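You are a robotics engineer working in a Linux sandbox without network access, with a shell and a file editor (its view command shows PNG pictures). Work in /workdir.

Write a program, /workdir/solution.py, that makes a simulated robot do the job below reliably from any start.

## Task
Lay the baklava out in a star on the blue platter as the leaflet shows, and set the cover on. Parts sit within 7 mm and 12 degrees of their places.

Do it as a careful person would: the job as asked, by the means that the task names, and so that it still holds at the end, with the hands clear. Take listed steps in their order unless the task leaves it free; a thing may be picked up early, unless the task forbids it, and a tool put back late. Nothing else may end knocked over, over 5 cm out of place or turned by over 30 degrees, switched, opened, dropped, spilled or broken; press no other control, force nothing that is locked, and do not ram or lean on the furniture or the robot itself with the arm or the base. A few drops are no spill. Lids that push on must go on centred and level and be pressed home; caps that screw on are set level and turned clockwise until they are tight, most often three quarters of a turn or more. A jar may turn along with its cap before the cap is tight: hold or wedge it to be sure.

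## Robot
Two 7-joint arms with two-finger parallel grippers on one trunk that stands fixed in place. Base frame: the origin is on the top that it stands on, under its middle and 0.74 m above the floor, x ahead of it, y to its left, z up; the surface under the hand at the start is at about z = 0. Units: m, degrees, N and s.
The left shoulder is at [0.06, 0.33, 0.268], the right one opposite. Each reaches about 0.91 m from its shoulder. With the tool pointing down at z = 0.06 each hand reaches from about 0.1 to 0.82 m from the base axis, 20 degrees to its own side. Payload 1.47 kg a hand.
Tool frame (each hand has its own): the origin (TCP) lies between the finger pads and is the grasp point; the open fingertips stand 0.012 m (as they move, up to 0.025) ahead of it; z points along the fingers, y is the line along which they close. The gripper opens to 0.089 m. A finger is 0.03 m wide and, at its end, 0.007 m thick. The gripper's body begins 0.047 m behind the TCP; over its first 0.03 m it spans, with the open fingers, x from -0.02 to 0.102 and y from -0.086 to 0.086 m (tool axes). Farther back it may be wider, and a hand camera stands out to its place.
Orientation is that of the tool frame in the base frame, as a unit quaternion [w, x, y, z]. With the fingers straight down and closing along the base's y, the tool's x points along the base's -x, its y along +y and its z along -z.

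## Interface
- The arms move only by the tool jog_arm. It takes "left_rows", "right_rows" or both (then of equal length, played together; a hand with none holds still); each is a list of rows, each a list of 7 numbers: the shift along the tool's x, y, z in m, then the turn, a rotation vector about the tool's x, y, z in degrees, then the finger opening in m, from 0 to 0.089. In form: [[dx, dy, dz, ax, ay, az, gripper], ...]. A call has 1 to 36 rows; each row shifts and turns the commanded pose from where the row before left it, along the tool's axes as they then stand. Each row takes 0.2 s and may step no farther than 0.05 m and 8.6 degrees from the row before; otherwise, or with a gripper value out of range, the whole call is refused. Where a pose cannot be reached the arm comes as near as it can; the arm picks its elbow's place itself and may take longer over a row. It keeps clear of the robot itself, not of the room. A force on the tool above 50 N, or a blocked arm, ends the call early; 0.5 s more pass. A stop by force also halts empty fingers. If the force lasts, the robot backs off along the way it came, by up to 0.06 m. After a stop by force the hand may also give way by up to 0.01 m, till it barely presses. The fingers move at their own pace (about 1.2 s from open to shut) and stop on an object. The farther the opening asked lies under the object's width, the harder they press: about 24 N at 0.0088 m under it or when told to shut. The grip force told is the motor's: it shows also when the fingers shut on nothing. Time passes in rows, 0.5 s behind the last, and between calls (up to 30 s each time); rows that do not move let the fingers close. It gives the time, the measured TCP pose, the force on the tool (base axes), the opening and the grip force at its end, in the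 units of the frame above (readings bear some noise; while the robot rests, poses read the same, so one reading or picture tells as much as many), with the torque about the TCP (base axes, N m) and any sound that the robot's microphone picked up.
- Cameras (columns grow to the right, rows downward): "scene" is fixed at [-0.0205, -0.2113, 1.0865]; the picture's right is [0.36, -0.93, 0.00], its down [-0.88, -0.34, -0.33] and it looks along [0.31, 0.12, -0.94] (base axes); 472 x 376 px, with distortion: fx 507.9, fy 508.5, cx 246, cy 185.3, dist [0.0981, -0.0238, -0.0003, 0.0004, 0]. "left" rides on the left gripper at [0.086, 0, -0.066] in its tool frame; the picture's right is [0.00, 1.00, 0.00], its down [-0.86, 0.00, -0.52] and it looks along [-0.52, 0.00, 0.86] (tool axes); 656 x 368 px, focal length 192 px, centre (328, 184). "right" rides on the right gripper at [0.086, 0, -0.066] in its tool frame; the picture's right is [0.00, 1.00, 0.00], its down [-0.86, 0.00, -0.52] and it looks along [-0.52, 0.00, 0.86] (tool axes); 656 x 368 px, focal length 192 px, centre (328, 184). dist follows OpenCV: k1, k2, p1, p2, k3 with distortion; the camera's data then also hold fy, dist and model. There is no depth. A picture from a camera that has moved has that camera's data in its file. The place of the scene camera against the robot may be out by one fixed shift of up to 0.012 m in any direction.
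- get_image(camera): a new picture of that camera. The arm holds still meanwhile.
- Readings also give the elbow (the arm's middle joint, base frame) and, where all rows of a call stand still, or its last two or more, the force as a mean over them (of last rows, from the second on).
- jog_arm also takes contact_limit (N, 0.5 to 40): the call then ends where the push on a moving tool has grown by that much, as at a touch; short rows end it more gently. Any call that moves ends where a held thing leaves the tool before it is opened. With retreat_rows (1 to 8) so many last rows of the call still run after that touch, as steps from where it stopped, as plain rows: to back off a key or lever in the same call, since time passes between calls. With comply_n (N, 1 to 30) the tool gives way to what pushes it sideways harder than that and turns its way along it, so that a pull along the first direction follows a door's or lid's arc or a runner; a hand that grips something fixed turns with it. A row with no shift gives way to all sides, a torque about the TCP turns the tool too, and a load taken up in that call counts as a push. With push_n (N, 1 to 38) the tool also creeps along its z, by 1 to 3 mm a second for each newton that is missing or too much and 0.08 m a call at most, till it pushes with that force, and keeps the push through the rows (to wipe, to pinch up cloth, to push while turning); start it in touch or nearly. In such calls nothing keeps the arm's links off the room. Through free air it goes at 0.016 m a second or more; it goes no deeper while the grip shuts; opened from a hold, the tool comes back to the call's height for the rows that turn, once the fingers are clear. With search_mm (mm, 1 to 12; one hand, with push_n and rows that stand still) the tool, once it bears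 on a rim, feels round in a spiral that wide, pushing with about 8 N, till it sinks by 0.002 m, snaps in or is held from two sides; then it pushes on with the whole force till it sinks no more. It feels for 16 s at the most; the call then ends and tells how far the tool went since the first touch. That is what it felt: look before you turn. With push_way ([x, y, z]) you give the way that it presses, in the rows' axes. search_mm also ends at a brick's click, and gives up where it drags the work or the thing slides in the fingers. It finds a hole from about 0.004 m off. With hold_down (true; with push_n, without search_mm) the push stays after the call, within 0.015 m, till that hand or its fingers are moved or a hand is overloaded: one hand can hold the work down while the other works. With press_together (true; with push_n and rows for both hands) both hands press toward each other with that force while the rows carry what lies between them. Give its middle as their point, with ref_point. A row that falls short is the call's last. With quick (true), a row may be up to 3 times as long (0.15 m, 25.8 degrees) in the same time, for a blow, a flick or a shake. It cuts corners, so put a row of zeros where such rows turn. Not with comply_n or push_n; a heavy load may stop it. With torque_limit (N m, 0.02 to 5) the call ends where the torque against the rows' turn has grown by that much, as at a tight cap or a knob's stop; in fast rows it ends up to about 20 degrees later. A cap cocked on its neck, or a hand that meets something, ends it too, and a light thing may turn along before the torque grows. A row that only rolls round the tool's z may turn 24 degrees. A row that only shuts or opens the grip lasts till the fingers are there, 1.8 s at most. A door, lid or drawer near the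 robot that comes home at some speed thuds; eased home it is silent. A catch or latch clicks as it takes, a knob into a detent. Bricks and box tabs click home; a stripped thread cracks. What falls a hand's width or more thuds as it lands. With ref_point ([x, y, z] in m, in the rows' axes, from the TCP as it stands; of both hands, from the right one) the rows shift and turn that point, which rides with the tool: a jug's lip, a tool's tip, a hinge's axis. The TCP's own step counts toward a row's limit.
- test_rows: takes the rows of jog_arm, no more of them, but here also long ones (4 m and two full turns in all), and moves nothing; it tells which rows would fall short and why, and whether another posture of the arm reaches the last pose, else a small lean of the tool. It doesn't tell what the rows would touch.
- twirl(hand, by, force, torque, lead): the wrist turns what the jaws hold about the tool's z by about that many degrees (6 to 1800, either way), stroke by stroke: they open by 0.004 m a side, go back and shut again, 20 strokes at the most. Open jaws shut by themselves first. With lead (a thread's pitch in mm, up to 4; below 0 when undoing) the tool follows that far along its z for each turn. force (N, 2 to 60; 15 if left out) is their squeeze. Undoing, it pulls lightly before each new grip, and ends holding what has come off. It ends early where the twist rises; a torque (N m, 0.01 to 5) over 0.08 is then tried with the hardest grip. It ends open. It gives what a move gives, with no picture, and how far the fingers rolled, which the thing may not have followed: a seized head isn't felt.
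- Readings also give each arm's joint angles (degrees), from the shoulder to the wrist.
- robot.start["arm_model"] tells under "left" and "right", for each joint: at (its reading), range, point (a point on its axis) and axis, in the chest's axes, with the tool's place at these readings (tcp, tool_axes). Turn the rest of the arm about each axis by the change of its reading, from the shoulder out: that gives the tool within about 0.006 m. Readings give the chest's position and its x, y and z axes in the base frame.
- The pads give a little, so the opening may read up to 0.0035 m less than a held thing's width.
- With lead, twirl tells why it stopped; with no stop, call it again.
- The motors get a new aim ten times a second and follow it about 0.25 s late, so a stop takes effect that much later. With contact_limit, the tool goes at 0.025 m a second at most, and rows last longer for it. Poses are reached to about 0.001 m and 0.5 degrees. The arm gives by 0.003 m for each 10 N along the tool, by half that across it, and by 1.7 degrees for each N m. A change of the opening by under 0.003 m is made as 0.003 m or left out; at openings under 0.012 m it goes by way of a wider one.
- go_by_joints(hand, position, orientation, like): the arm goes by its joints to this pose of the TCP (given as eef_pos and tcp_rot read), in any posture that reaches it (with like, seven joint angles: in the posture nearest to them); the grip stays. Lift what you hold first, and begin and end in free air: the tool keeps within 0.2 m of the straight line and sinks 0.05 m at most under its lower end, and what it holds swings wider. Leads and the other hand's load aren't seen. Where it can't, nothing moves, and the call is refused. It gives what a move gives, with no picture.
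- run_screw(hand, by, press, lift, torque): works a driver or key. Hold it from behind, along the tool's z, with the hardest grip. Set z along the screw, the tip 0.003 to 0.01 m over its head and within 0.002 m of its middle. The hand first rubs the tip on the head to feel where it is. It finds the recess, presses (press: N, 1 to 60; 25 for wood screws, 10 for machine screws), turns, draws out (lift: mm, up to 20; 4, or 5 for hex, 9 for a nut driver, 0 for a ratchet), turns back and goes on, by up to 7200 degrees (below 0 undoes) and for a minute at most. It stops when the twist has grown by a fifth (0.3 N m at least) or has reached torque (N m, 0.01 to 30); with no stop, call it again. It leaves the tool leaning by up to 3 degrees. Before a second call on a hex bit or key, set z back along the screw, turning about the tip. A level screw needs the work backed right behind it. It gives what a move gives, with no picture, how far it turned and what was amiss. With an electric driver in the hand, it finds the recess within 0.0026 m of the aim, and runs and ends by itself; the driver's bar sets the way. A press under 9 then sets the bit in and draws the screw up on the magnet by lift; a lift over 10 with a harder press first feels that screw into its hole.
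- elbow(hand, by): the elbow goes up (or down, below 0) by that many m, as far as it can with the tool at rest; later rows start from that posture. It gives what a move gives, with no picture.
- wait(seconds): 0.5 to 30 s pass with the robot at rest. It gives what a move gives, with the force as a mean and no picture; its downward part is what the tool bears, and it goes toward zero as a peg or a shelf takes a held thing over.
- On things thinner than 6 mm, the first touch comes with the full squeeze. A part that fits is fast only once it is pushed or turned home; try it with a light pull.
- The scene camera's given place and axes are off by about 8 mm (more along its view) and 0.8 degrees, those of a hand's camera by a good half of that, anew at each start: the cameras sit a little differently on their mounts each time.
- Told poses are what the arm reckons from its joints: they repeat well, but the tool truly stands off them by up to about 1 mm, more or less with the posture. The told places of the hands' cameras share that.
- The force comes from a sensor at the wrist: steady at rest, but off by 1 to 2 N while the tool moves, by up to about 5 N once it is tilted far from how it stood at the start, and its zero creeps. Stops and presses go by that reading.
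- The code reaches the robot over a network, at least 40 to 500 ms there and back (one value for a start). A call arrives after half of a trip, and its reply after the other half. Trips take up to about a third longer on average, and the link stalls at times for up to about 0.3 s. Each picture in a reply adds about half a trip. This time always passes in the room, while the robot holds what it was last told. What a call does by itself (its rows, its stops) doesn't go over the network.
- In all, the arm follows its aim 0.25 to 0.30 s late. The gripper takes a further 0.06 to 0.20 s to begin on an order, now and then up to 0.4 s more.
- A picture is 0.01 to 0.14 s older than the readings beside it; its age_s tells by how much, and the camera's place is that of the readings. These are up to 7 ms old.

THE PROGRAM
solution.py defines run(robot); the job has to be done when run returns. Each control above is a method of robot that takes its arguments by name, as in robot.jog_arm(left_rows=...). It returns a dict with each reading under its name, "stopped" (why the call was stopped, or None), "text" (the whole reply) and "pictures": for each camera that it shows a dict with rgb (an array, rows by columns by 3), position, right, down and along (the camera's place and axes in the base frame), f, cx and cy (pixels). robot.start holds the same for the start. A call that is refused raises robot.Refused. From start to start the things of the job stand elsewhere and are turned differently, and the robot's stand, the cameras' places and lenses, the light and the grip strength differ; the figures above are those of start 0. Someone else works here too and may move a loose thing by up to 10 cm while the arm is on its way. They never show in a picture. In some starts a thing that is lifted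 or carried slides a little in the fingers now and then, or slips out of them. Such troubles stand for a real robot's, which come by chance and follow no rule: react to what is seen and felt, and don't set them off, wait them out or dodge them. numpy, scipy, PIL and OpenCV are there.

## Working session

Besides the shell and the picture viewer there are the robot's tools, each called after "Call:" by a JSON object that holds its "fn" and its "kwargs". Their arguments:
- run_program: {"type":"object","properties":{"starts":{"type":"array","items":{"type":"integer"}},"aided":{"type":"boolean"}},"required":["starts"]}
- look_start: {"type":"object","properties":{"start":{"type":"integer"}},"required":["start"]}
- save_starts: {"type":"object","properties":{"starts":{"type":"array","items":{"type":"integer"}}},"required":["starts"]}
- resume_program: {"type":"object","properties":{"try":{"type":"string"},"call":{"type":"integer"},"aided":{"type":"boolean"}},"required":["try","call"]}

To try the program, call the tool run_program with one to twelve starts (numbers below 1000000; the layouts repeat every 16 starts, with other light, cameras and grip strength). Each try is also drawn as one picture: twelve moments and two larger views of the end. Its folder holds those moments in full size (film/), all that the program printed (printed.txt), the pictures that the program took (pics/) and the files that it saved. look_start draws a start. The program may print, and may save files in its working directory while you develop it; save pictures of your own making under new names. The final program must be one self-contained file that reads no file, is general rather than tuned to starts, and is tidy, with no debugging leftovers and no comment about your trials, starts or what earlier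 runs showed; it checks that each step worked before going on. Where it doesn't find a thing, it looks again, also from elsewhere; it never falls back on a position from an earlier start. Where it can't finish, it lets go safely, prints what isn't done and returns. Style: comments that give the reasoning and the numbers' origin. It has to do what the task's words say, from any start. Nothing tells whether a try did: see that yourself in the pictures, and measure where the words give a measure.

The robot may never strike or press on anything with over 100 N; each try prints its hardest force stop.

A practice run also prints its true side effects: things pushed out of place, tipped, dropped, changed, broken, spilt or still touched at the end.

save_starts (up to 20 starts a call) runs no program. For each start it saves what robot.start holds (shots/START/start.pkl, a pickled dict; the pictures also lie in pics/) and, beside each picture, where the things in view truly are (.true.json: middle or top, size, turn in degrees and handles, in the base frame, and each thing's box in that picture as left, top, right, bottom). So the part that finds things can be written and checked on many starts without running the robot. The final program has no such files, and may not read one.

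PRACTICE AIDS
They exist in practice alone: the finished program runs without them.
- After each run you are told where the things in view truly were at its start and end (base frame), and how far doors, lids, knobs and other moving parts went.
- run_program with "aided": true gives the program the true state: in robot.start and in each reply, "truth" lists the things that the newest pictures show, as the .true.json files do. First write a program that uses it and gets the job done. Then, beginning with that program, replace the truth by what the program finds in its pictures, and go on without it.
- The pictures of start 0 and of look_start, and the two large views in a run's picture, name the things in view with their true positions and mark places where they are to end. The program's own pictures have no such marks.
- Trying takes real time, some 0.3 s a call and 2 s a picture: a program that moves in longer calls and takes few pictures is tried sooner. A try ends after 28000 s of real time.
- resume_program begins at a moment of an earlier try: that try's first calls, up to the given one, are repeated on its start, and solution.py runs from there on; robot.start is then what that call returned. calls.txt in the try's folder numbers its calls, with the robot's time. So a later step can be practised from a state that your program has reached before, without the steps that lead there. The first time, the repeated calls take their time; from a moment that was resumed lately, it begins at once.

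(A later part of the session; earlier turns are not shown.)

View /workdir/tmp/m0.png

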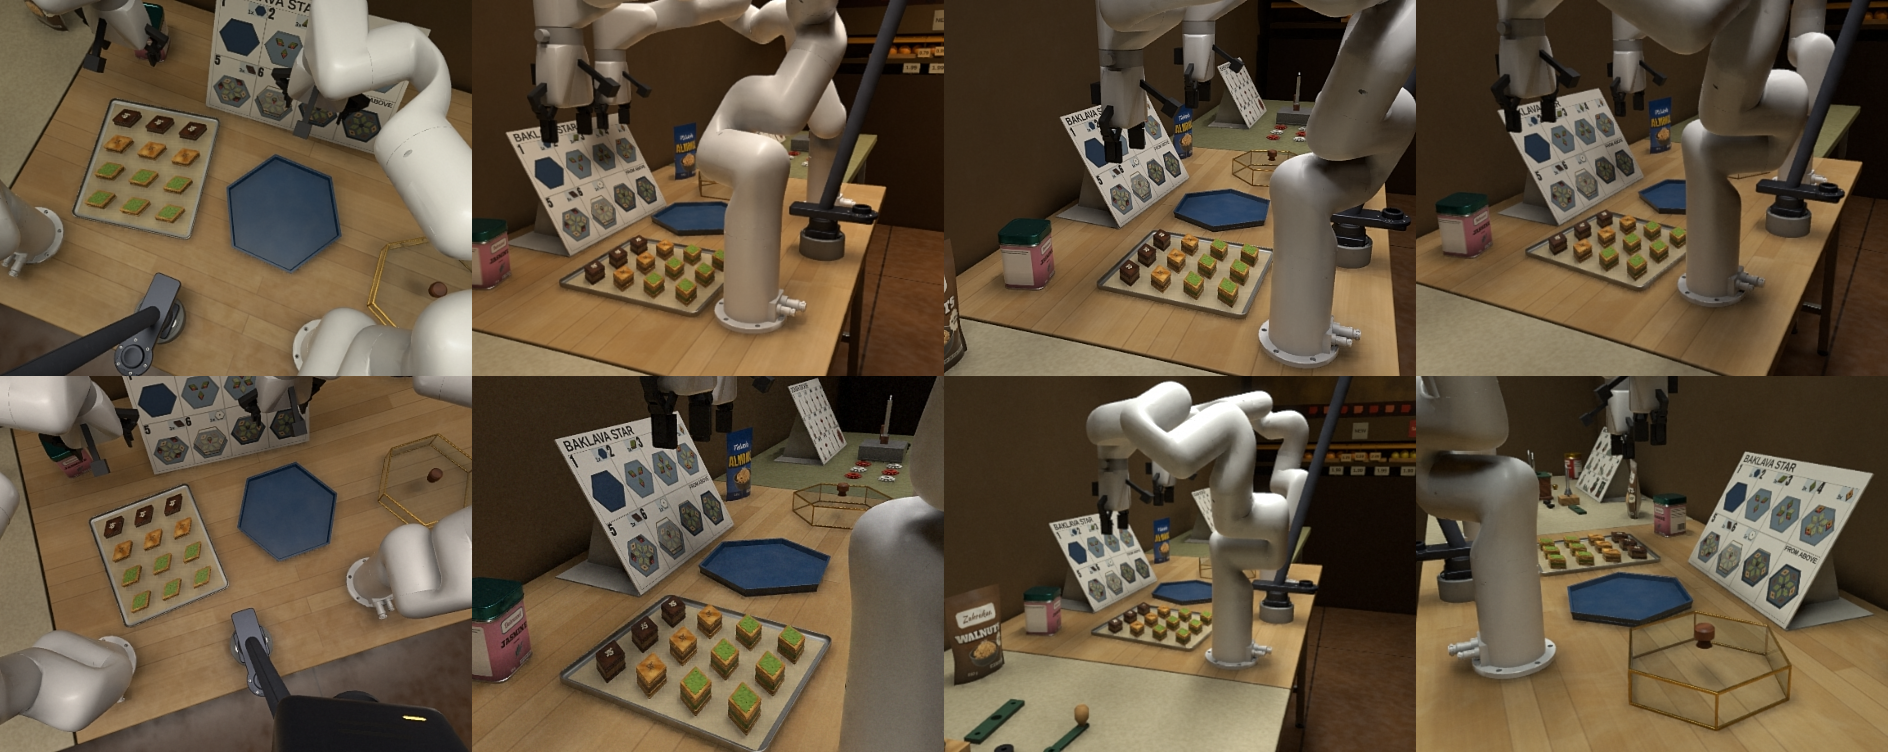

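View /workdir/tmp/m1.png

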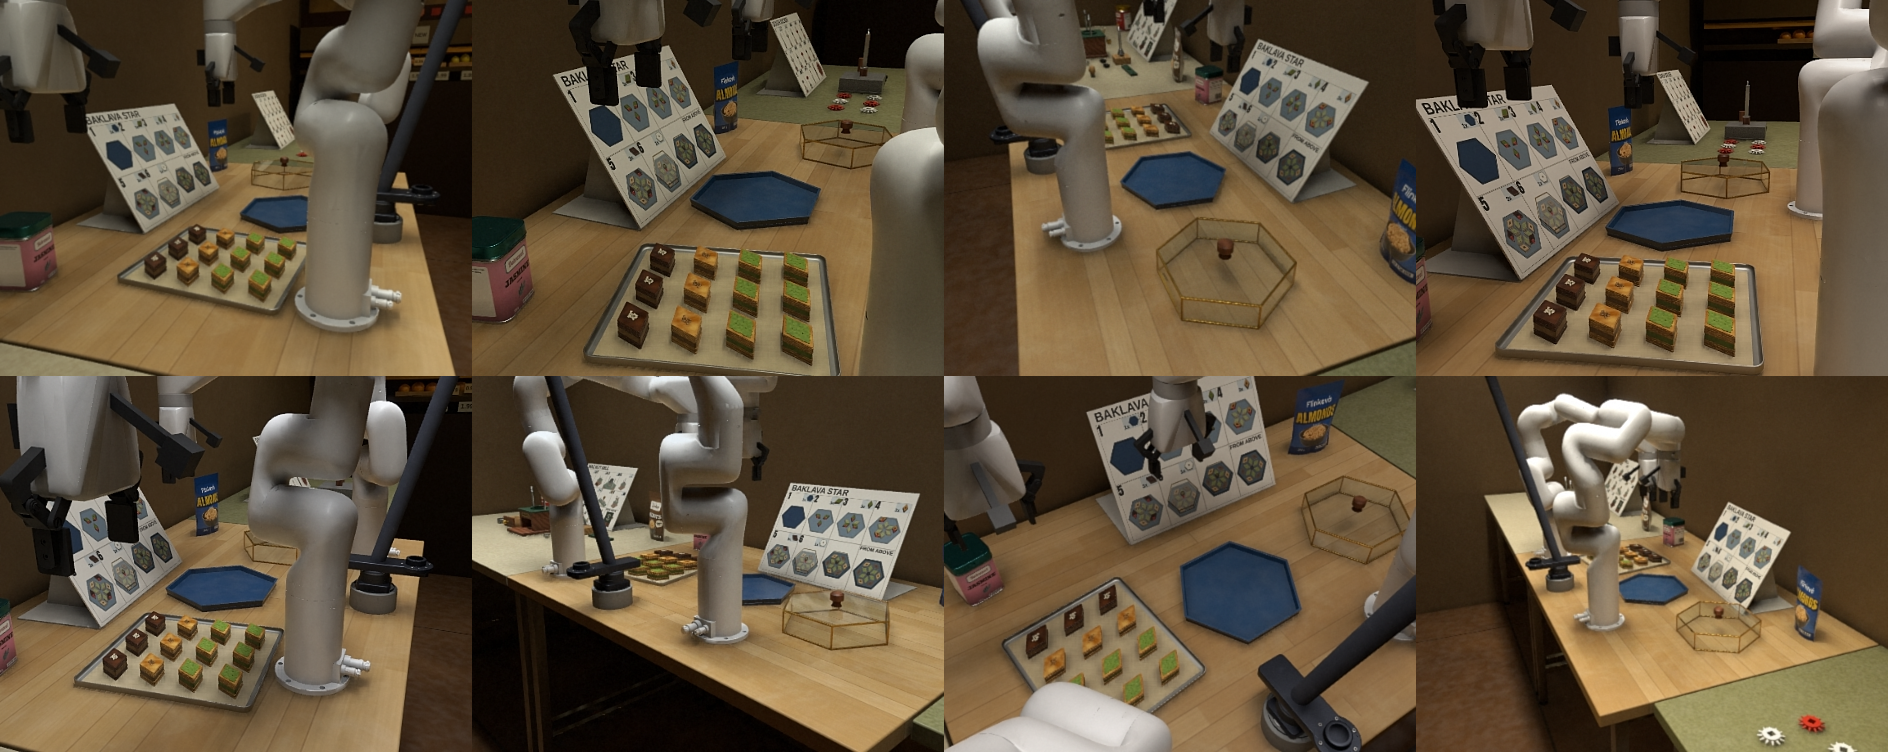

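```bash
cd /workdir; python3 -c "
import json,pickle,numpy as np
for s in range(20):
    T={}
    for c in ['scene','left','right']:
        for t in json.load(open(f'shots/{s}/pics/000_{c}.true.json'))['things']:
            T[(t['name'],tuple(t['centre']))]=t
    d=pickle.load(open(f'shots/{s}/start.pkl','rb'))
    print('==',s,d['left_eef_pos'],d['right_eef_pos'],d['chest position'],d['pictures']['left']['f'],d['pictures']['right']['f'],d['pictures']['scene']['position'], d['left_joint angles'], d['right_joint angles'])
    b=[t for t in T.values() if 'baklava' in t['name']]
    print('   baklava',len(b),np.mean([t['centre'] for t in b],0).round(3),{t['yaw'] for t in b},{tuple(t['size']) for t in b},{tuple(t['foot_top_z']) for t in b})
    for t in T.values():
        if 'baklava' not in t['name']: print('  ',{k:v for k,v in t.items() if k!='box'})
"
```

```text
== 0 [0.4167, 0.2017, 0.2797] [0.4362, -0.1546, 0.2601] [0.0, 0.0001, 0.2682] 191.5 191.5 [-0.0205 -0.2113  1.0865] [38.1, -20.0, -15.9, 127.7, -5.7, 71.7, -155.2] [83.3, -19.8, -51.9, 123.4, -16.5, 69.9, -141.0]
   baklava 12 [0.296 0.168 0.017] {-51.0} {(0.066, 0.039, 0.026)} {(0.004, 0.03)}
   {'name': 'six-sided platter', 'centre': [0.302, -0.154, 0.009], 'size': [0.274, 0.237, 0.018], 'yaw': -93.0, 'tilt': 0, 'foot_top_z': [0.0, 0.018]}
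   {'name': 'platter cover', 'centre': [0.245, -0.49, 0.042], 'size': [0.25, 0.216, 0.083], 'yaw': 2.0, 'tilt': 0, 'foot_top_z': [0.0, 0.083]}
   {'name': 'leaflet', 'centre': [0.593, -0.096, 0.133], 'size': [0.42, 0.193, 0.265], 'yaw': -87.0, 'tilt': 0, 'foot_top_z': [0.0, 0.265]}
   {'name': 'tea tin', 'centre': [0.59, 0.295, 0.058], 'size': [0.082, 0.082, 0.115], 'yaw': -79.0, 'tilt': 0, 'foot_top_z': [0.0, 0.115]}
== 1 [0.4112, 0.3409, 0.2985] [0.5528, -0.0229, 0.2636] [0.0001, -0.0, 0.268] 191.5 191.5 [-0.1739  1.091   0.4463] [-58.3, -37.1, 42.9, 128.1, 24.5, 81.8, 154.4] [7.9, 23.6, 30.8, 83.6, -12.1, 76.2, -140.5]
   baklava 12 [0.286 0.239 0.017] {-62.0} {(0.066, 0.039, 0.026)} {(0.004, 0.03)}
   {'name': 'six-sided platter', 'centre': [0.341, -0.098, 0.009], 'size': [0.274, 0.237, 0.018], 'yaw': -92.0, 'tilt': 0, 'foot_top_z': [0.0, 0.018]}
   {'name': 'platter cover', 'centre': [0.367, -0.414, 0.042], 'size': [0.25, 0.216, 0.083], 'yaw': 177.0, 'tilt': 0, 'foot_top_z': [0.0, 0.083]}
   {'name': 'leaflet', 'centre': [0.592, 0.027, 0.133], 'size': [0.42, 0.193, 0.265], 'yaw': -93.0, 'tilt': 0, 'foot_top_z': [0.0, 0.265]}
   {'name': 'tea tin', 'centre': [0.59, 0.395, 0.058], 'size': [0.082, 0.082, 0.115], 'yaw': -79.0, 'tilt': 0, 'foot_top_z': [0.0, 0.115]}
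== 2 [0.4032, 0.2275, 0.2682] [0.3735, -0.1189, 0.3033] [0.0001, -0.0, 0.268] 191.5 191.5 [0.0119 1.0547 0.5194] [36.7, -24.2, -17.2, 132.7, -7.4, 70.7, -156.6] [54.6, -20.7, -17.4, 124.2, -6.3, 75.7, -140.2]
   baklava 13 [0.297 0.161 0.016] {-62.0, -92.0} {(0.066, 0.039, 0.026), (0.27, 0.3, 0.012)} {(0.0, 0.012), (0.004, 0.03)}
   {'name': 'six-sided platter', 'centre': [0.318, -0.164, 0.009], 'size': [0.274, 0.237, 0.018], 'yaw': -85.0, 'tilt': 0, 'foot_top_z': [0.0, 0.018]}
   {'name': 'platter cover', 'centre': [0.25, -0.508, 0.042], 'size': [0.25, 0.216, 0.083], 'yaw': 13.0, 'tilt': 0, 'foot_top_z': [0.0, 0.083]}
   {'name': 'tea tin', 'centre': [0.59, 0.295, 0.058], 'size': [0.082, 0.082, 0.115], 'yaw': -79.0, 'tilt': 0, 'foot_top_z': [0.0, 0.115]}
== 3 [0.4086, 0.3706, 0.2904] [0.4567, -0.0751, 0.2373] [0.0002, 0.0002, 0.2682] 191.5 191.5 [-0.23    1.0969  0.4798] [56.5, -41.4, -47.2, 128.9, -29.2, 83.1, -158.6] [28.8, 0.1, 4.0, 115.3, 0.0, 64.6, -147.2]
   baklava 12 [0.304 0.251 0.017] {-66.0} {(0.066, 0.039, 0.026)} {(0.004, 0.03)}
   {'name': 'six-sided platter', 'centre': [0.291, -0.089, 0.009], 'size': [0.274, 0.237, 0.018], 'yaw': -99.0, 'tilt': 0, 'foot_top_z': [0.0, 0.018]}
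   {'name': 'platter cover', 'centre': [0.276, -0.425, 0.042], 'size': [0.25, 0.216, 0.083], 'yaw': -64.0, 'tilt': 0, 'foot_top_z': [0.0, 0.083]}
   {'name': 'leaflet', 'centre': [0.585, 0.005, 0.133], 'size': [0.42, 0.193, 0.265], 'yaw': -90.0, 'tilt': 0, 'foot_top_z': [0.0, 0.265]}
   {'name': 'tea tin', 'centre': [0.59, 0.395, 0.058], 'size': [0.082, 0.082, 0.115], 'yaw': -79.0, 'tilt': 0, 'foot_top_z': [0.0, 0.115]}
== 4 [0.4316, 0.1676, 0.3037] [0.4232, -0.1887, 0.2673] [-0.0002, 0.0, 0.2679] 191.5 191.5 [-0.0497  0.0273  1.0847] [39.7, -14.8, -14.2, 119.4, -3.8, 75.0, -153.2] [81.3, -28.4, -50.5, 126.5, -22.5, 73.7, -138.9]
   baklava 12 [0.286 0.155 0.017] {-55.0} {(0.066, 0.039, 0.026)} {(0.004, 0.03)}
   {'name': 'six-sided platter', 'centre': [0.296, -0.189, 0.009], 'size': [0.274, 0.237, 0.018], 'yaw': -87.0, 'tilt': 0, 'foot_top_z': [0.0, 0.018]}
   {'name': 'platter cover', 'centre': [0.257, -0.547, 0.042], 'size': [0.25, 0.216, 0.083], 'yaw': 91.0, 'tilt': 0, 'foot_top_z': [0.0, 0.083]}
   {'name': 'leaflet', 'centre': [0.578, -0.104, 0.133], 'size': [0.42, 0.193, 0.265], 'yaw': -94.0, 'tilt': 0, 'foot_top_z': [0.0, 0.265]}
   {'name': 'tea tin', 'centre': [0.59, 0.295, 0.058], 'size': [0.082, 0.082, 0.115], 'yaw': -79.0, 'tilt': 0, 'foot_top_z': [0.0, 0.115]}
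== 5 [0.3658, 0.1399, 0.3152] [0.4454, -0.1259, 0.2734] [-0.0001, 0.0002, 0.2679] 191.5 191.5 [0.0664 0.7361 0.4265] [61.4, -25.8, -23.7, 125.1, -10.3, 79.0, -138.3] [46.8, -8.3, -17.7, 118.0, -2.7, 70.0, -149.8]
   baklava 13 [0.326 0.172 0.016] {-64.0, -94.0} {(0.066, 0.039, 0.026), (0.27, 0.3, 0.012)} {(0.0, 0.012), (0.004, 0.03)}
   {'name': 'six-sided platter', 'centre': [0.35, -0.169, 0.009], 'size': [0.274, 0.237, 0.018], 'yaw': -87.0, 'tilt': 0, 'foot_top_z': [0.0, 0.018]}
   {'name': 'platter cover', 'centre': [0.284, -0.574, 0.042], 'size': [0.25, 0.216, 0.083], 'yaw': -171.0, 'tilt': 0, 'foot_top_z': [0.0, 0.083]}
   {'name': 'leaflet', 'centre': [0.603, -0.17, 0.133], 'size': [0.42, 0.193, 0.265], 'yaw': -91.0, 'tilt': 0, 'foot_top_z': [0.0, 0.265]}
== 6 [0.4042, 0.225, 0.2851] [0.3814, -0.0884, 0.3275] [-0.0, 0.0, 0.2679] 191.5 191.5 [-0.1878  1.4441  0.4922] [81.6, -40.2, -49.1, 128.4, -29.7, 81.7, -135.2] [45.5, -15.2, -7.4, 116.2, -2.0, 78.8, -141.5]
   baklava 13 [0.294 0.174 0.016] {-67.0, -97.0} {(0.066, 0.039, 0.026), (0.27, 0.3, 0.012)} {(0.0, 0.012), (0.004, 0.03)}
   {'name': 'six-sided platter', 'centre': [0.318, -0.165, 0.009], 'size': [0.274, 0.237, 0.018], 'yaw': -83.0, 'tilt': 0, 'foot_top_z': [0.0, 0.018]}
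   {'name': 'platter cover', 'centre': [0.265, -0.493, 0.042], 'size': [0.25, 0.216, 0.083], 'yaw': 108.0, 'tilt': 0, 'foot_top_z': [0.0, 0.083]}
   {'name': 'tea tin', 'centre': [0.59, 0.295, 0.058], 'size': [0.082, 0.082, 0.115], 'yaw': -79.0, 'tilt': 0, 'foot_top_z': [0.0, 0.115]}
== 7 [0.4172, 0.2001, 0.2581] [0.378, -0.1031, 0.3169] [0.0002, -0.0001, 0.2679] 191.5 191.5 [ 0.0027 -1.0932  0.3938] [37.8, -19.1, -15.9, 130.5, -5.5, 68.0, -155.2] [49.6, -17.6, -12.1, 119.9, -3.7, 77.4, -141.0]
   baklava 13 [0.312 0.172 0.016] {-61.0, -91.0} {(0.066, 0.039, 0.026), (0.27, 0.3, 0.012)} {(0.0, 0.012), (0.004, 0.03)}
   {'name': 'six-sided platter', 'centre': [0.3, -0.173, 0.009], 'size': [0.274, 0.237, 0.018], 'yaw': -100.0, 'tilt': 0, 'foot_top_z': [0.0, 0.018]}
   {'name': 'platter cover', 'centre': [0.308, -0.499, 0.042], 'size': [0.25, 0.216, 0.083], 'yaw': 70.0, 'tilt': 0, 'foot_top_z': [0.0, 0.083]}
   {'name': 'tea tin', 'centre': [0.59, 0.295, 0.058], 'size': [0.082, 0.082, 0.115], 'yaw': -79.0, 'tilt': 0, 'foot_top_z': [0.0, 0.115]}
== 8 [0.4362, 0.4622, 0.2823] [0.3884, -0.0487, 0.2926] [0.0001, -0.0001, 0.268] 191.5 191.5 [0.0199 0.913  0.3543] [-27.6, -15.4, 7.4, 123.8, 2.0, 71.6, 158.8] [36.2, -9.0, 4.0, 116.0, 0.7, 73.0, -140.0]
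   baklava 12 [0.279 0.238 0.017] {-64.0} {(0.066, 0.039, 0.026)} {(0.004, 0.03)}
   {'name': 'six-sided platter', 'centre': [0.212, -0.076, 0.009], 'size': [0.274, 0.237, 0.018], 'yaw': 90.0, 'tilt': 0, 'foot_top_z': [0.0, 0.018]}
   {'name': 'platter cover', 'centre': [0.308, -0.423, 0.042], 'size': [0.25, 0.216, 0.083], 'yaw': -18.0, 'tilt': 0, 'foot_top_z': [0.0, 0.083]}
   {'name': 'tea tin', 'centre': [0.59, 0.395, 0.058], 'size': [0.082, 0.082, 0.115], 'yaw': -79.0, 'tilt': 0, 'foot_top_z': [0.0, 0.115]}
   {'name': 'leaflet', 'centre': [0.592, -0.062, 0.133], 'size': [0.42, 0.193, 0.265], 'yaw': -93.0, 'tilt': 0, 'foot_top_z': [0.0, 0.265]}
== 9 [0.3933, 0.244, 0.3095] [0.3682, -0.134, 0.3037] [0.0001, 0.0001, 0.2682] 191.5 191.5 [0.0805 0.761  0.427 ] [68.3, -37.2, -40.1, 127.5, -23.0, 83.3, -142.6] [57.1, -23.9, -20.3, 126.2, -8.3, 76.5, -139.7]
   baklava 12 [0.301 0.187 0.017] {-47.0} {(0.066, 0.039, 0.026)} {(0.004, 0.03)}
   {'name': 'six-sided platter', 'centre': [0.356, -0.162, 0.009], 'size': [0.274, 0.237, 0.018], 'yaw': -88.0, 'tilt': 0, 'foot_top_z': [0.0, 0.018]}
   {'name': 'platter cover', 'centre': [0.236, -0.537, 0.042], 'size': [0.25, 0.216, 0.083], 'yaw': 106.0, 'tilt': 0, 'foot_top_z': [0.0, 0.083]}
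   {'name': 'tea tin', 'centre': [0.59, 0.295, 0.058], 'size': [0.082, 0.082, 0.115], 'yaw': -79.0, 'tilt': 0, 'foot_top_z': [0.0, 0.115]}
   {'name': 'leaflet', 'centre': [0.602, -0.176, 0.133], 'size': [0.42, 0.193, 0.265], 'yaw': -91.0, 'tilt': 0, 'foot_top_z': [0.0, 0.265]}
== 10 [0.3587, 0.1589, 0.3266] [0.4414, -0.136, 0.2691] [-0.0, 0.0002, 0.2679] 191.5 191.5 [ 7.0000e-04 -1.0821e+00  5.7480e-01] [61.6, -29.4, -24.3, 125.4, -11.9, 82.0, -138.1] [60.8, -10.9, -31.3, 120.0, -6.1, 69.5, -148.0]
   baklava 13 [0.278 0.163 0.016] {-60.0, -90.0} {(0.066, 0.039, 0.026), (0.27, 0.3, 0.012)} {(0.0, 0.012), (0.004, 0.03)}
   {'name': 'six-sided platter', 'centre': [0.291, -0.194, 0.009], 'size': [0.274, 0.237, 0.018], 'yaw': -67.0, 'tilt': 0, 'foot_top_z': [0.0, 0.018]}
   {'name': 'platter cover', 'centre': [0.264, -0.549, 0.042], 'size': [0.25, 0.216, 0.083], 'yaw': 152.0, 'tilt': 0, 'foot_top_z': [0.0, 0.083]}
   {'name': 'leaflet', 'centre': [0.592, -0.171, 0.133], 'size': [0.42, 0.193, 0.265], 'yaw': -86.0, 'tilt': 0, 'foot_top_z': [0.0, 0.265]}
== 11 [0.4617, 0.2282, 0.2868] [0.4147, -0.2052, 0.2444] [0.0001, 0.0001, 0.268] 191.5 191.5 [0.1439 0.7608 0.3316] [75.0, -21.9, -52.4, 119.6, -17.7, 74.9, -150.6] [79.8, -32.1, -51.2, 131.8, -25.9, 71.5, -138.0]
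   baklava 12 [0.312 0.159 0.017] {-55.0} {(0.066, 0.039, 0.026)} {(0.004, 0.03)}
   {'name': 'six-sided platter', 'centre': [0.343, -0.17, 0.009], 'size': [0.274, 0.237, 0.018], 'yaw': -86.0, 'tilt': 0, 'foot_top_z': [0.0, 0.018]}
   {'name': 'platter cover', 'centre': [0.282, -0.513, 0.042], 'size': [0.25, 0.216, 0.083], 'yaw': -140.0, 'tilt': 0, 'foot_top_z': [0.0, 0.083]}
   {'name': 'tea tin', 'centre': [0.59, 0.295, 0.058], 'size': [0.082, 0.082, 0.115], 'yaw': -79.0, 'tilt': 0, 'foot_top_z': [0.0, 0.115]}
   {'name': 'leaflet', 'centre': [0.597, -0.089, 0.133], 'size': [0.42, 0.193, 0.265], 'yaw': -92.0, 'tilt': 0, 'foot_top_z': [0.0, 0.265]}
== 12 [0.1865, 0.71, 0.3278] [0.4622, 0.0079, 0.266] [0.0, 0.0001, 0.2676] 191.5 191.5 [-0.0855  1.0653  0.4646] [-72.6, -15.3, 0.8, 116.4, 0.2, 78.9, 108.2] [29.7, 9.7, 11.3, 99.0, -2.0, 71.5, -138.4]
   baklava 12 [0.281 0.347 0.017] {-55.0} {(0.066, 0.039, 0.026)} {(0.004, 0.03)}
   {'name': 'six-sided platter', 'centre': [0.345, 0.032, 0.009], 'size': [0.274, 0.237, 0.018], 'yaw': -87.0, 'tilt': 0, 'foot_top_z': [0.0, 0.018]}
   {'name': 'platter cover', 'centre': [0.289, -0.3, 0.042], 'size': [0.25, 0.216, 0.083], 'yaw': 1.0, 'tilt': 0, 'foot_top_z': [0.0, 0.083]}
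   {'name': 'leaflet', 'centre': [0.606, 0.106, 0.133], 'size': [0.42, 0.193, 0.265], 'yaw': -86.0, 'tilt': 0, 'foot_top_z': [0.0, 0.265]}
   {'name': 'mill crank', 'centre': [0.251, 0.949, 0.022], 'size': [0.108, 0.026, 0.044], 'yaw': -96.0, 'tilt': 0, 'foot_top_z': [0.0, 0.044]}
== 13 [0.4231, 0.1874, 0.2984] [0.3813, -0.0896, 0.3077] [-0.0001, -0.0001, 0.2681] 191.5 191.5 [-0.6481 -1.0776  0.4214] [39.0, -17.9, -15.2, 122.9, -4.8, 74.5, -154.2] [45.9, -15.3, -8.0, 119.5, -2.2, 75.7, -141.3]
   baklava 12 [0.306 0.181 0.016] {-79.0, -49.0} {(0.066, 0.039, 0.026), (0.27, 0.3, 0.012)} {(0.0, 0.012), (0.004, 0.03)}
   {'name': 'six-sided platter', 'centre': [0.32, -0.167, 0.009], 'size': [0.274, 0.237, 0.018], 'yaw': -97.0, 'tilt': 0, 'foot_top_z': [0.0, 0.018]}
   {'name': 'platter cover', 'centre': [0.27, -0.483, 0.042], 'size': [0.25, 0.216, 0.083], 'yaw': -90.0, 'tilt': 0, 'foot_top_z': [0.0, 0.083]}
   {'name': 'tea tin', 'centre': [0.59, 0.295, 0.058], 'size': [0.082, 0.082, 0.115], 'yaw': -79.0, 'tilt': 0, 'foot_top_z': [0.0, 0.115]}
   {'name': 'leaflet', 'centre': [0.593, -0.256, 0.133], 'size': [0.42, 0.193, 0.265], 'yaw': -90.0, 'tilt': 0, 'foot_top_z': [0.0, 0.265]}
== 14 [0.3528, 0.2995, 0.3416] [0.4583, -0.0644, 0.244] [-0.0001, 0.0, 0.268] 191.5 191.5 [-0.2343  0.3708  0.8376] [56.2, -45.6, -32.0, 128.7, -22.3, 92.0, -148.2] [27.0, 1.2, 6.8, 113.0, -0.1, 65.8, -146.2]
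   baklava 13 [0.292 0.209 0.016] {-54.0, -84.0} {(0.066, 0.039, 0.026), (0.27, 0.3, 0.012)} {(0.0, 0.012), (0.004, 0.03)}
   {'name': 'six-sided platter', 'centre': [0.284, -0.103, 0.009], 'size': [0.274, 0.237, 0.018], 'yaw': -89.0, 'tilt': 0, 'foot_top_z': [0.0, 0.018]}
   {'name': 'platter cover', 'centre': [0.3, -0.451, 0.042], 'size': [0.25, 0.216, 0.083], 'yaw': -91.0, 'tilt': 0, 'foot_top_z': [0.0, 0.083]}
   {'name': 'leaflet', 'centre': [0.616, -0.191, 0.133], 'size': [0.42, 0.193, 0.265], 'yaw': -91.0, 'tilt': 0, 'foot_top_z': [0.0, 0.265]}
== 15 [0.4227, 0.1893, 0.2608] [0.3697, -0.1286, 0.3107] [0.0, 0.0001, 0.2681] 191.5 191.5 [-0.3609 -1.6999  0.7262] [38.3, -17.3, -15.3, 128.6, -4.8, 68.2, -154.5] [51.0, -22.2, -15.0, 124.5, -5.7, 77.1, -141.6]
   baklava 13 [0.305 0.168 0.016] {-51.0, -81.0} {(0.066, 0.039, 0.026), (0.27, 0.3, 0.012)} {(0.0, 0.012), (0.004, 0.03)}
   {'name': 'six-sided platter', 'centre': [0.287, -0.161, 0.009], 'size': [0.274, 0.237, 0.018], 'yaw': -94.0, 'tilt': 0, 'foot_top_z': [0.0, 0.018]}
   {'name': 'platter cover', 'centre': [0.348, -0.534, 0.042], 'size': [0.25, 0.216, 0.083], 'yaw': -92.0, 'tilt': 0, 'foot_top_z': [0.0, 0.083]}
   {'name': 'tea tin', 'centre': [0.59, 0.295, 0.058], 'size': [0.082, 0.082, 0.115], 'yaw': -79.0, 'tilt': 0, 'foot_top_z': [0.0, 0.115]}
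== 16 [0.4128, 0.2091, 0.2665] [0.3747, -0.1149, 0.3226] [-0.0, -0.0, 0.2681] 191.5 191.5 [-0.1128 -0.0115  1.0466] [37.5, -20.9, -16.3, 130.5, -6.2, 69.8, -155.6] [49.1, -19.6, -12.3, 120.6, -4.2, 78.5, -141.7]
   baklava 13 [0.295 0.168 0.016] {-51.0, -81.0} {(0.066, 0.039, 0.026), (0.27, 0.3, 0.012)} {(0.0, 0.012), (0.004, 0.03)}
   {'name': 'six-sided platter', 'centre': [0.302, -0.154, 0.009], 'size': [0.274, 0.237, 0.018], 'yaw': -93.0, 'tilt': 0, 'foot_top_z': [0.0, 0.018]}
   {'name': 'platter cover', 'centre': [0.245, -0.49, 0.042], 'size': [0.25, 0.216, 0.083], 'yaw': 2.0, 'tilt': 0, 'foot_top_z': [0.0, 0.083]}
   {'name': 'tea tin', 'centre': [0.59, 0.295, 0.058], 'size': [0.082, 0.082, 0.115], 'yaw': -79.0, 'tilt': 0, 'foot_top_z': [0.0, 0.115]}
== 17 [0.3851, 0.2562, 0.2999] [0.3863, -0.0643, 0.3036] [0.0001, 0.0001, 0.268] 191.5 191.5 [-0.4386  1.425   0.5482] [65.1, -39.3, -38.8, 130.6, -23.6, 82.6, -143.6] [37.4, -11.3, 1.6, 116.5, 0.3, 74.8, -141.1]
   baklava 13 [0.286 0.24  0.016] {-62.0, -92.0} {(0.066, 0.039, 0.026), (0.27, 0.3, 0.012)} {(0.0, 0.012), (0.004, 0.03)}
   {'name': 'six-sided platter', 'centre': [0.341, -0.098, 0.009], 'size': [0.274, 0.237, 0.018], 'yaw': -92.0, 'tilt': 0, 'foot_top_z': [0.0, 0.018]}
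   {'name': 'platter cover', 'centre': [0.367, -0.414, 0.042], 'size': [0.25, 0.216, 0.083], 'yaw': 177.0, 'tilt': 0, 'foot_top_z': [0.0, 0.083]}
   {'name': 'leaflet', 'centre': [0.592, 0.027, 0.133], 'size': [0.42, 0.193, 0.265], 'yaw': -93.0, 'tilt': 0, 'foot_top_z': [0.0, 0.265]}
== 18 [0.417, 0.2003, 0.2629] [0.4268, -0.1778, 0.248] [-0.0001, -0.0, 0.2679] 191.5 191.5 [0.0504 1.0565 0.5351] [37.8, -19.4, -15.8, 129.9, -5.5, 68.8, -155.2] [82.3, -25.5, -52.3, 128.0, -21.2, 69.6, -139.4]
   baklava 12 [0.297 0.161 0.017] {-62.0} {(0.066, 0.039, 0.026)} {(0.004, 0.03)}
   {'name': 'six-sided platter', 'centre': [0.318, -0.164, 0.009], 'size': [0.274, 0.237, 0.018], 'yaw': -85.0, 'tilt': 0, 'foot_top_z': [0.0, 0.018]}
   {'name': 'platter cover', 'centre': [0.25, -0.508, 0.042], 'size': [0.25, 0.216, 0.083], 'yaw': 13.0, 'tilt': 0, 'foot_top_z': [0.0, 0.083]}
   {'name': 'leaflet', 'centre': [0.603, -0.194, 0.133], 'size': [0.42, 0.193, 0.265], 'yaw': -95.0, 'tilt': 0, 'foot_top_z': [0.0, 0.265]}
   {'name': 'tea tin', 'centre': [0.59, 0.295, 0.058], 'size': [0.082, 0.082, 0.115], 'yaw': -79.0, 'tilt': 0, 'foot_top_z': [0.0, 0.115]}
== 19 [0.3732, 0.2727, 0.3036] [0.4622, -0.027, 0.2973] [0.0, 0.0, 0.2681] 191.5 191.5 [-0.2613  1.0632  0.5559] [71.9, -48.2, -42.0, 131.5, -30.0, 88.5, -138.3] [24.5, 4.8, 13.1, 99.9, -1.1, 75.3, -142.2]
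   baklava 13 [0.304 0.251 0.016] {-96.0, -66.0} {(0.066, 0.039, 0.026), (0.27, 0.3, 0.012)} {(0.0, 0.012), (0.004, 0.03)}
   {'name': 'six-sided platter', 'centre': [0.291, -0.089, 0.009], 'size': [0.274, 0.237, 0.018], 'yaw': -99.0, 'tilt': 0, 'foot_top_z': [0.0, 0.018]}
   {'name': 'platter cover', 'centre': [0.277, -0.425, 0.042], 'size': [0.25, 0.216, 0.083], 'yaw': -64.0, 'tilt': 0, 'foot_top_z': [0.0, 0.083]}
   {'name': 'leaflet', 'centre': [0.585, 0.006, 0.133], 'size': [0.42, 0.193, 0.265], 'yaw': -90.0, 'tilt': 0, 'foot_top_z': [0.0, 0.265]}
```

```bash
cd /workdir; python3 -c "
import cv2,numpy as np
ims=[cv2.imread(f'shots/{i}/pics/000_right.png')[::-1,::-1] for i in range(12)]
cv2.imwrite(f'tmp/m0.png',np.vstack([np.hstack(ims[i*3:i*3+3]) for i in range(4)]))
"
```

```text
(no output)
```

View /workdir/tmp/m0.png

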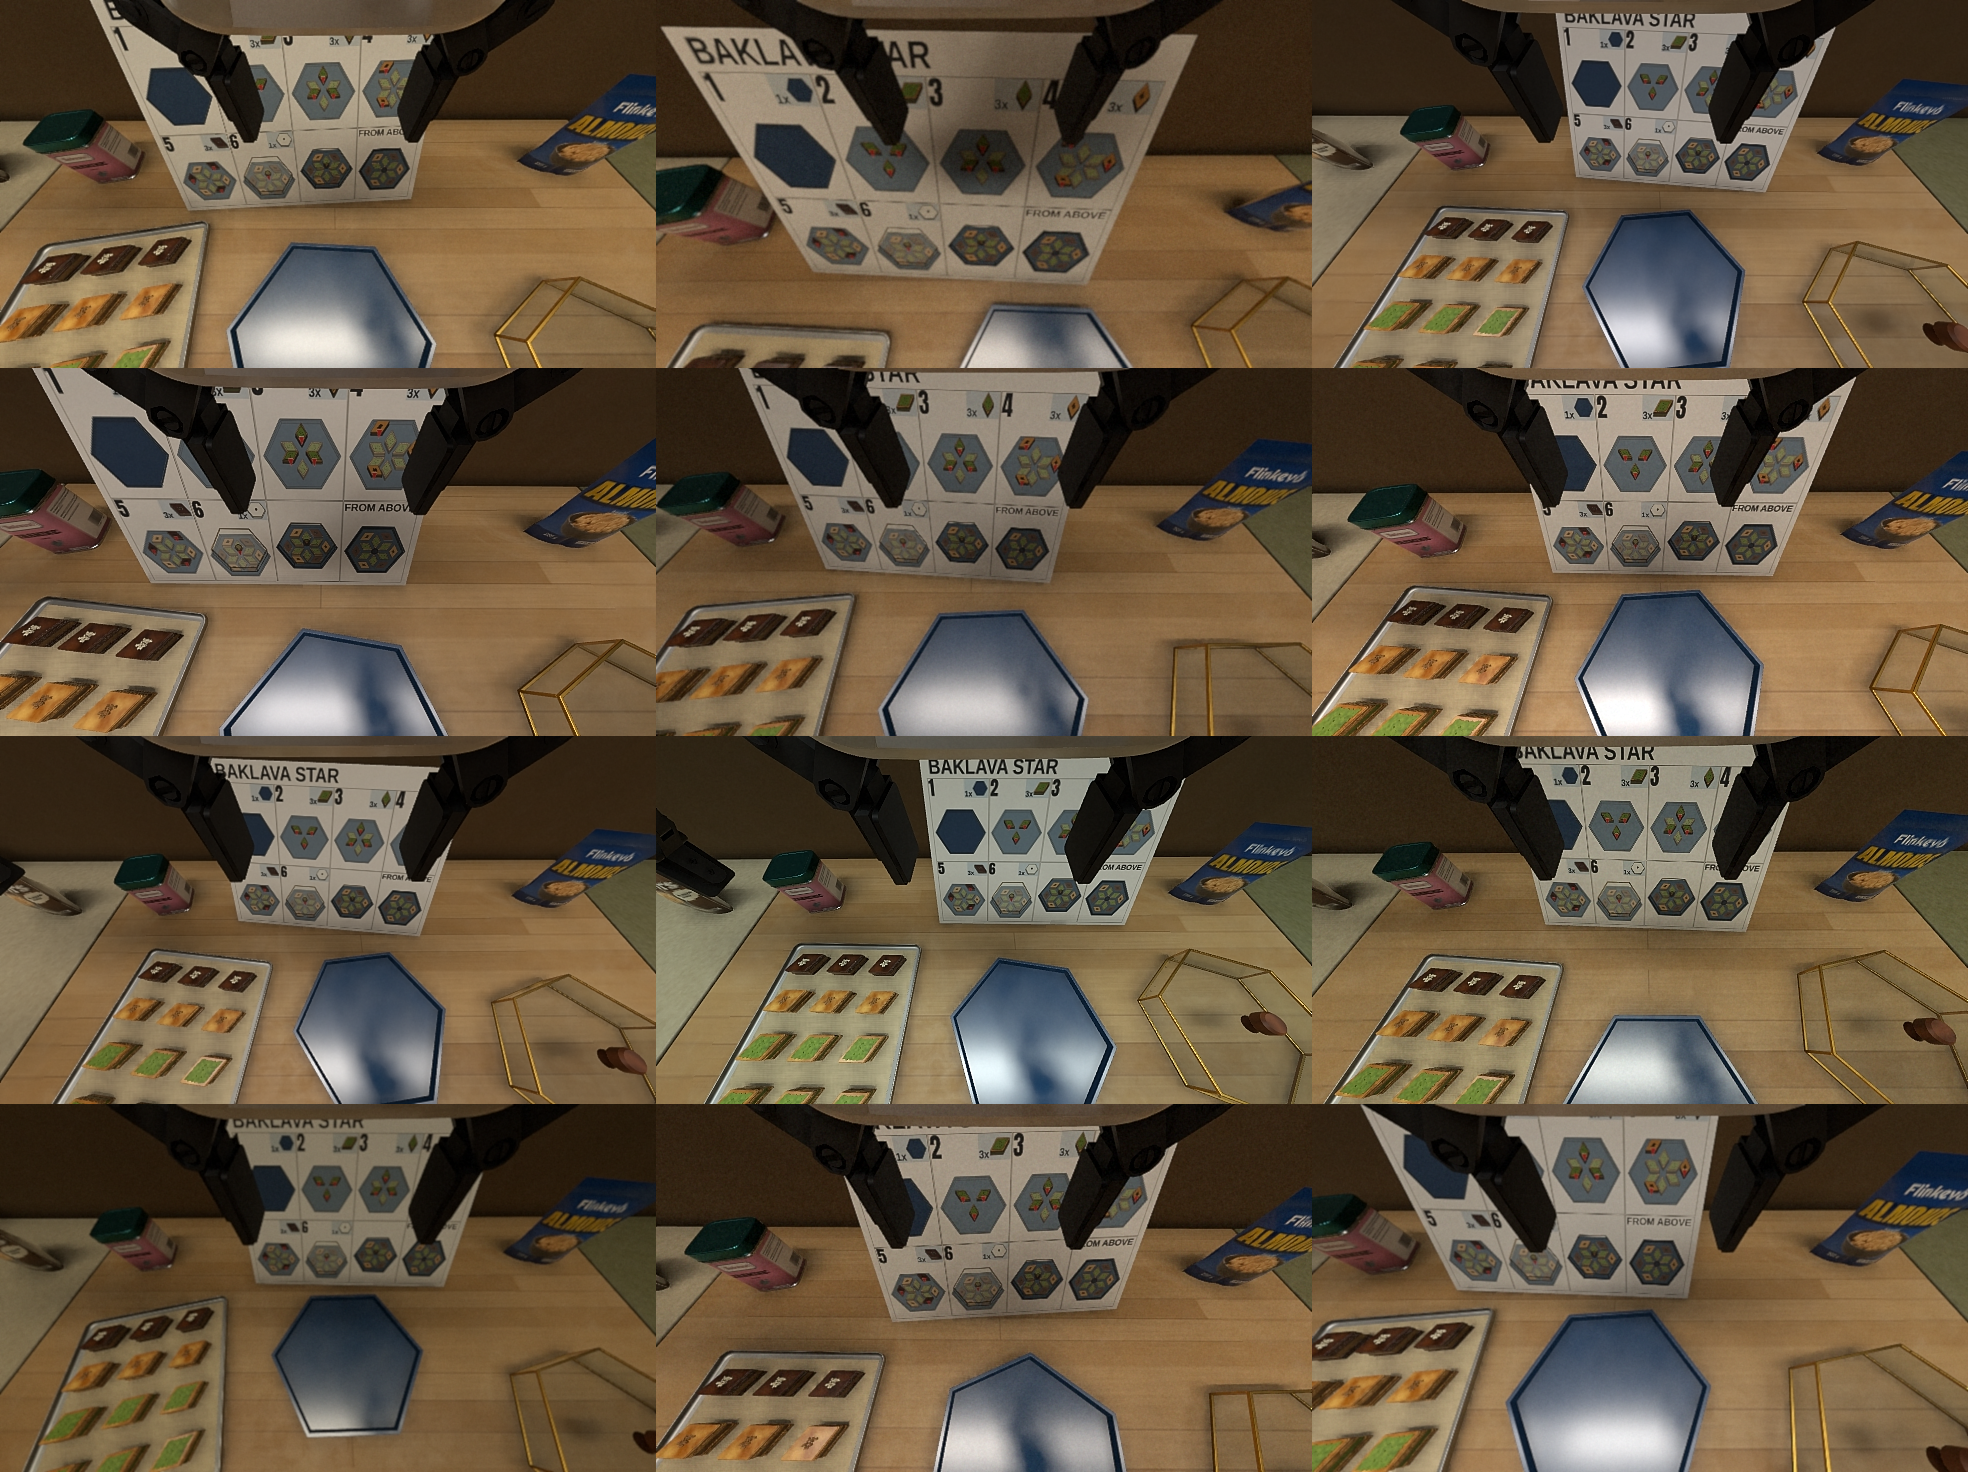

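```bash
cd /workdir; mkdir -p dev; cat > dev/base.py <<'EOF'
import numpy as np, cv2, pickle, time, os
from scipy.spatial.transform import Rotation as Rot
np.set_printoptions(precision=4, suppress=True, linewidth=160)
def q2R(q): return Rot.from_quat([q[1],q[2],q[3],q[0]]).as_matrix()
def R2q(R):
    q=Rot.from_matrix(R).as_quat(); return [float(q[3]),float(q[0]),float(q[1]),float(q[2])]
DOWN=np.diag([-1.,1,-1])
def Rz(d): return Rot.from_euler('z',d,degrees=True).as_matrix()
def Ry(d): return Rot.from_euler('y',d,degrees=True).as_matrix()
def Rx(d): return Rot.from_euler('x',d,degrees=True).as_matrix()
def down(yaw=0,pitch=0): return Rz(yaw)@Ry(pitch)@DOWN
class Bot:
    def __init__(s,robot):
        s.r=robot; s.last=robot.start; s.g={'left':0.089,'right':0.089}; s.log=[]
    def pose(s,h): return np.array(s.last[h+'_eef_pos']), q2R(s.last[h+'_tcp_rot'])
    def rows(s,h,p,R,g=None,step=0.04,turn=8.0):
        p0,R0=s.pose(h); p=np.array(p,float)
        if g is not None: s.g[h]=g
        rv=Rot.from_matrix(R0.T@R).as_rotvec(degrees=True)
        n=int(max(1,np.ceil(np.linalg.norm(p-p0)/step),np.ceil(np.linalg.norm(rv)/turn)))
        out=[];Rc=R0
        for i in range(n):
            out.append([float(v) for v in (*(Rc.T@(p-p0)/n),*(rv/n),s.g[h])])
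            Rc=Rc@Rot.from_rotvec(rv/n,degrees=True).as_matrix()
        return out
    def move(s,h,p,R,g=None,step=0.04,turn=8.0,quiet=False,**kw):
        rows=s.rows(h,p,R,g,step,turn)
        for i in range(0,len(rows),36):
            s.last=s.r.jog_arm(**{h+'_rows':rows[i:i+36]},**kw)
            if s.last['stopped']: break
        p1,R1=s.pose(h)
        if not quiet: print('move',h,'t',s.last['time'],np.array(p),'err mm',((p1-p)*1000).round(1),'deg',Rot.from_matrix(R.T@R1).as_rotvec(degrees=True).round(2),'F',s.last[h+'_force'],'gap',s.last[h+'_finger_gap'],s.last[h+'_grip_force'],s.last[h+'_joint angles'],s.last['stopped'],list(s.last.get('pictures',{})))
        return s.last
    def grip(s,h,g,n=1):
        s.g[h]=g
        s.last=s.r.jog_arm(**{h+'_rows':[[0,0,0,0,0,0,g]]*n})
        print('grip',h,g,'t',s.last['time'],'gap',s.last[h+'_finger_gap'],'force',s.last[h+'_grip_force'],s.last[h+'_force'],s.last['stopped'])
        return s.last
    def pic(s,c,tag=''):
        r=s.r.get_image(camera=c); r=dict(r); r['tag']=tag; r['prev']={k:v for k,v in s.last.items() if k!='pictures'}; s.log.append(r); return r
    def save(s): pickle.dump(s.log,open('log.pkl','wb'))
EOF
cat > dev/e1.py <<'EOF'
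def run(robot):
    b=Bot(robot)
    print(os.getcwd(), os.listdir('.'))
    print(robot.start.get('truth'))
    yaw=3.0; tilt=62.0
    L=Rz(yaw); foot=np.array([0.593,-0.096,0])+L@np.array([-0.0965,0,0])
    up=L@np.array([np.cos(np.radians(tilt)),0,np.sin(np.radians(tilt))]); rt=L@np.array([0,-1,0]); n=np.cross(rt,up)
    print(n)
    h='right'
    b.move('left',[0.35,0.35,0.3],down())
    print(b.last['text'], b.last.keys())
    b.move(h,[0.38,-0.15,0.26],down(yaw,-31))
    r=b.pic(h); print(r['text'], r.keys())
    for (u,v,d,pitch) in [(0.0,0.15,0.22,-31),(0.15,0.075,0.15,-31),(0.15,0.075,0.125,-50),(0.14,0.08,0.115,-55),(0.16,0.085,0.115,-55),(0.05,0.08,0.115,-55),(-0.05,0.08,0.115,-55),(-0.15,0.08,0.115,-55),(-0.15,0.19,0.125,-55),(-0.05,0.19,0.125,-55),(0.05,0.19,0.125,-55),(0.15,0.19,0.125,-55)]:
        R=down(yaw,pitch); cam=foot+u*rt+v*up+d*n
        p=cam-R@np.array([0.086,0,-0.066])
        b.move(h,p,R,step=0.025)
        b.pic(h)
    b.save()
EOF
cat dev/base.py dev/e1.py > solution.py
```

```text
(no output)
```

Call:
{"fn": "run_program", "kwargs": {"starts": [0], "aided": true}}

```text
start 0: the program ran to its end; ended at 27 s after 27 calls; force stops 0; side effects: none; picture: runs/003_start0/film.png
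truly, at the start (base frame, m): six-sided platter middle [0.302, -0.154, 0.009], turned -93.0 degrees; pistachio baklava middle [0.182, 0.23, 0.017], turned -51.0 degrees; pistachio baklava middle [0.195, 0.152, 0.017], turned -51.0 degrees; pistachio baklava middle [0.207, 0.074, 0.017], turned -51.0 degrees; pistachio baklava middle [0.249, 0.241, 0.017], turned -51.0 degrees; pistachio baklava middle [0.262, 0.163, 0.017], turned -51.0 degrees; pistachio baklava middle [0.275, 0.085, 0.017], turned -51.0 degrees; walnut baklava middle [0.316, 0.252, 0.017], turned -51.0 degrees; chocolate baklava middle [0.384, 0.263, 0.017], turned -51.0 degrees; walnut baklava middle [0.329, 0.174, 0.017], turned -51.0 degrees; chocolate baklava middle [0.396, 0.185, 0.017], turned -51.0 degrees; walnut baklava middle [0.342, 0.096, 0.017], turned -51.0 degrees; chocolate baklava middle [0.409, 0.107, 0.017], turned -51.0 degrees; platter cover middle [0.245, -0.49, 0.042], turned 2.0 degrees; leaflet middle [0.593, -0.096, 0.133], turned -87.0 degrees; tea tin middle [0.59, 0.295, 0.058], turned -79.0 degrees
truly, at the end (base frame, m): six-sided platter middle [0.302, -0.154, 0.009], turned -93.0 degrees; pistachio baklava middle [0.182, 0.23, 0.017], turned -51.0 degrees; pistachio baklava middle [0.195, 0.152, 0.017], turned -51.0 degrees; pistachio baklava middle [0.207, 0.074, 0.017], turned -51.0 degrees; pistachio baklava middle [0.249, 0.241, 0.017], turned -51.0 degrees; pistachio baklava middle [0.262, 0.163, 0.017], turned -51.0 degrees; pistachio baklava middle [0.275, 0.085, 0.017], turned -51.0 degrees; walnut baklava middle [0.316, 0.252, 0.017], turned -51.0 degrees; chocolate baklava middle [0.384, 0.263, 0.017], turned -51.0 degrees; walnut baklava middle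 [0.329, 0.174, 0.017], turned -51.0 degrees; chocolate baklava middle [0.396, 0.185, 0.017], turned -51.0 degrees; walnut baklava middle [0.342, 0.096, 0.017], turned -51.0 degrees; chocolate baklava middle [0.409, 0.107, 0.017], turned -51.0 degrees; platter cover middle [0.245, -0.49, 0.042], turned 2.0 degrees; leaflet middle [0.593, -0.096, 0.133], turned -87.0 degrees; tea tin middle [0.59, 0.295, 0.058], turned -79.0 degrees
out the tool's z of", 'chest position', 'chest axes', 'truth', 'pictures'])
move right t 4.0 [ 0.38 -0.15  0.26] err mm [-0.6  0.5 -0.2] deg [-0.18 -0.22  0.19] F [0.3, -0.1, -0.3] gap 0.0888 0.1 [65.9, -44.7, -24.7, 154.1, -49.0, 52.4, -112.8] None []
taken dict_keys(['stopped', 'text', 'taken', 'truth', 'pictures', 'tag', 'prev'])
move right t 6.3 [ 0.4805 -0.1019  0.2234] err mm [ 0.3 -0.7 -0.3] deg [ 0.22  0.15 -0.03] F [0.3, -0.3, 0.0] gap 0.0888 0.0 [71.6, -15.6, -38.6, 139.4, -47.4, 33.8, -115.3] None []
move right t 8.9 [ 0.5149 -0.2503  0.1244] err mm [0.6 0.2 0.4] deg [-0.11  0.26  0.06] F [0.0, 0.6, 0.1] gap 0.0888 0.0 [59.9, -2.6, -57.2, 149.5, -52.6, 2.0, -128.8] None []
move right t 10.9 [ 0.5351 -0.2492  0.1484] err mm [-0.2  0.1 -0.3] deg [-0.15  0.05 -0.34] F [-0.2, -0.4, -0.8] gap 0.0888 0.0 [50.3, -1.3, -42.8, 138.8, -153.9, 8.7, -24.0] None []
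move right t 12.1 [ 0.5433 -0.2388  0.1572] err mm [-0.1  0.3  1.3] deg [-0.08 -0.18  0.07] F [0.1, 0.3, -0.4] gap 0.0888 0.1 [51.3, -2.7, -41.5, 140.7, -154.0, 15.4, -22.6] None []
move right t 13.3 [ 0.5467 -0.2586  0.1616] err mm [-0.2 -0.7 -1.7] deg [-0.08 -0.18  0.07] F [0.3, -0.2, -0.5] gap 0.0888 0.0 [50.4, -2.8, -43.2, 140.0, -160.9, 13.9, -17.7] None []
move right t 15.4 [ 0.5386 -0.1489  0.1572] err mm [ 0.5  0.7 -0. ] deg [ 0.28 -0.02  0.01] F [0.4, 0.2, -0.1] gap 0.0888 0.1 [55.0, 1.5, -33.0, 138.5, -129.3, 19.9, -37.0] None []
move right t 17.1 [ 0.5334 -0.0491  0.1572] err mm [-0.2  0.1  0.6] deg [ 0.28 -0.02  0.01] F [0.0, 0.0, -0.4] gap 0.0888 0.1 [60.5, 8.6, -25.8, 131.6, -108.4, 24.9, -46.9] None []
move right t 18.9 [0.5281 0.0508 0.1572] err mm [-0.2 -0.9 -0.5] deg [ 0.07 -0.02 -0.14] F [0.2, 0.2, 0.3] gap 0.0888 0.0 [64.0, 18.0, -19.4, 120.1, -91.8, 29.5, -55.5] None []
move right t 20.9 [0.5709 0.053  0.259 ] err mm [ 0.1 -0.1 -0.2] deg [-0.34  0.32  0.08] F [0.2, 0.3, -0.4] gap 0.0888 0.0 [59.0, 12.5, -18.0, 112.9, -73.9, 28.8, -80.3] None []
move right t 22.7 [ 0.5761 -0.0468  0.259 ] err mm [-0.3  0.3  0.2] deg [-0.29  0.07  0.18] F [0.1, 0.1, -0.1] gap 0.0888 0.0 [53.2, 2.2, -22.4, 124.9, -86.0, 21.6, -76.7] None []
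move right t 24.7 [ 0.5814 -0.1467  0.259 ] err mm [ 0.2 -0.5  1.2] deg [ 0.02 -0.18 -0.24] F [0.1, 0.5, -0.3] gap 0.0888 0.1 [45.5, -4.9, -28.0, 131.7, -98.6, 13.4, -74.9] None []
move right t 26.4 [ 0.5866 -0.2465  0.259 ] err mm [-1.1  0.  -0.1] deg [ 0.33 -0.07 -0.14] F [0.3, 0.1, -0.2] gap 0.0888 0.0 [44.9, -8.4, -42.0, 132.7, -115.7, 4.1, -68.8] None []
```

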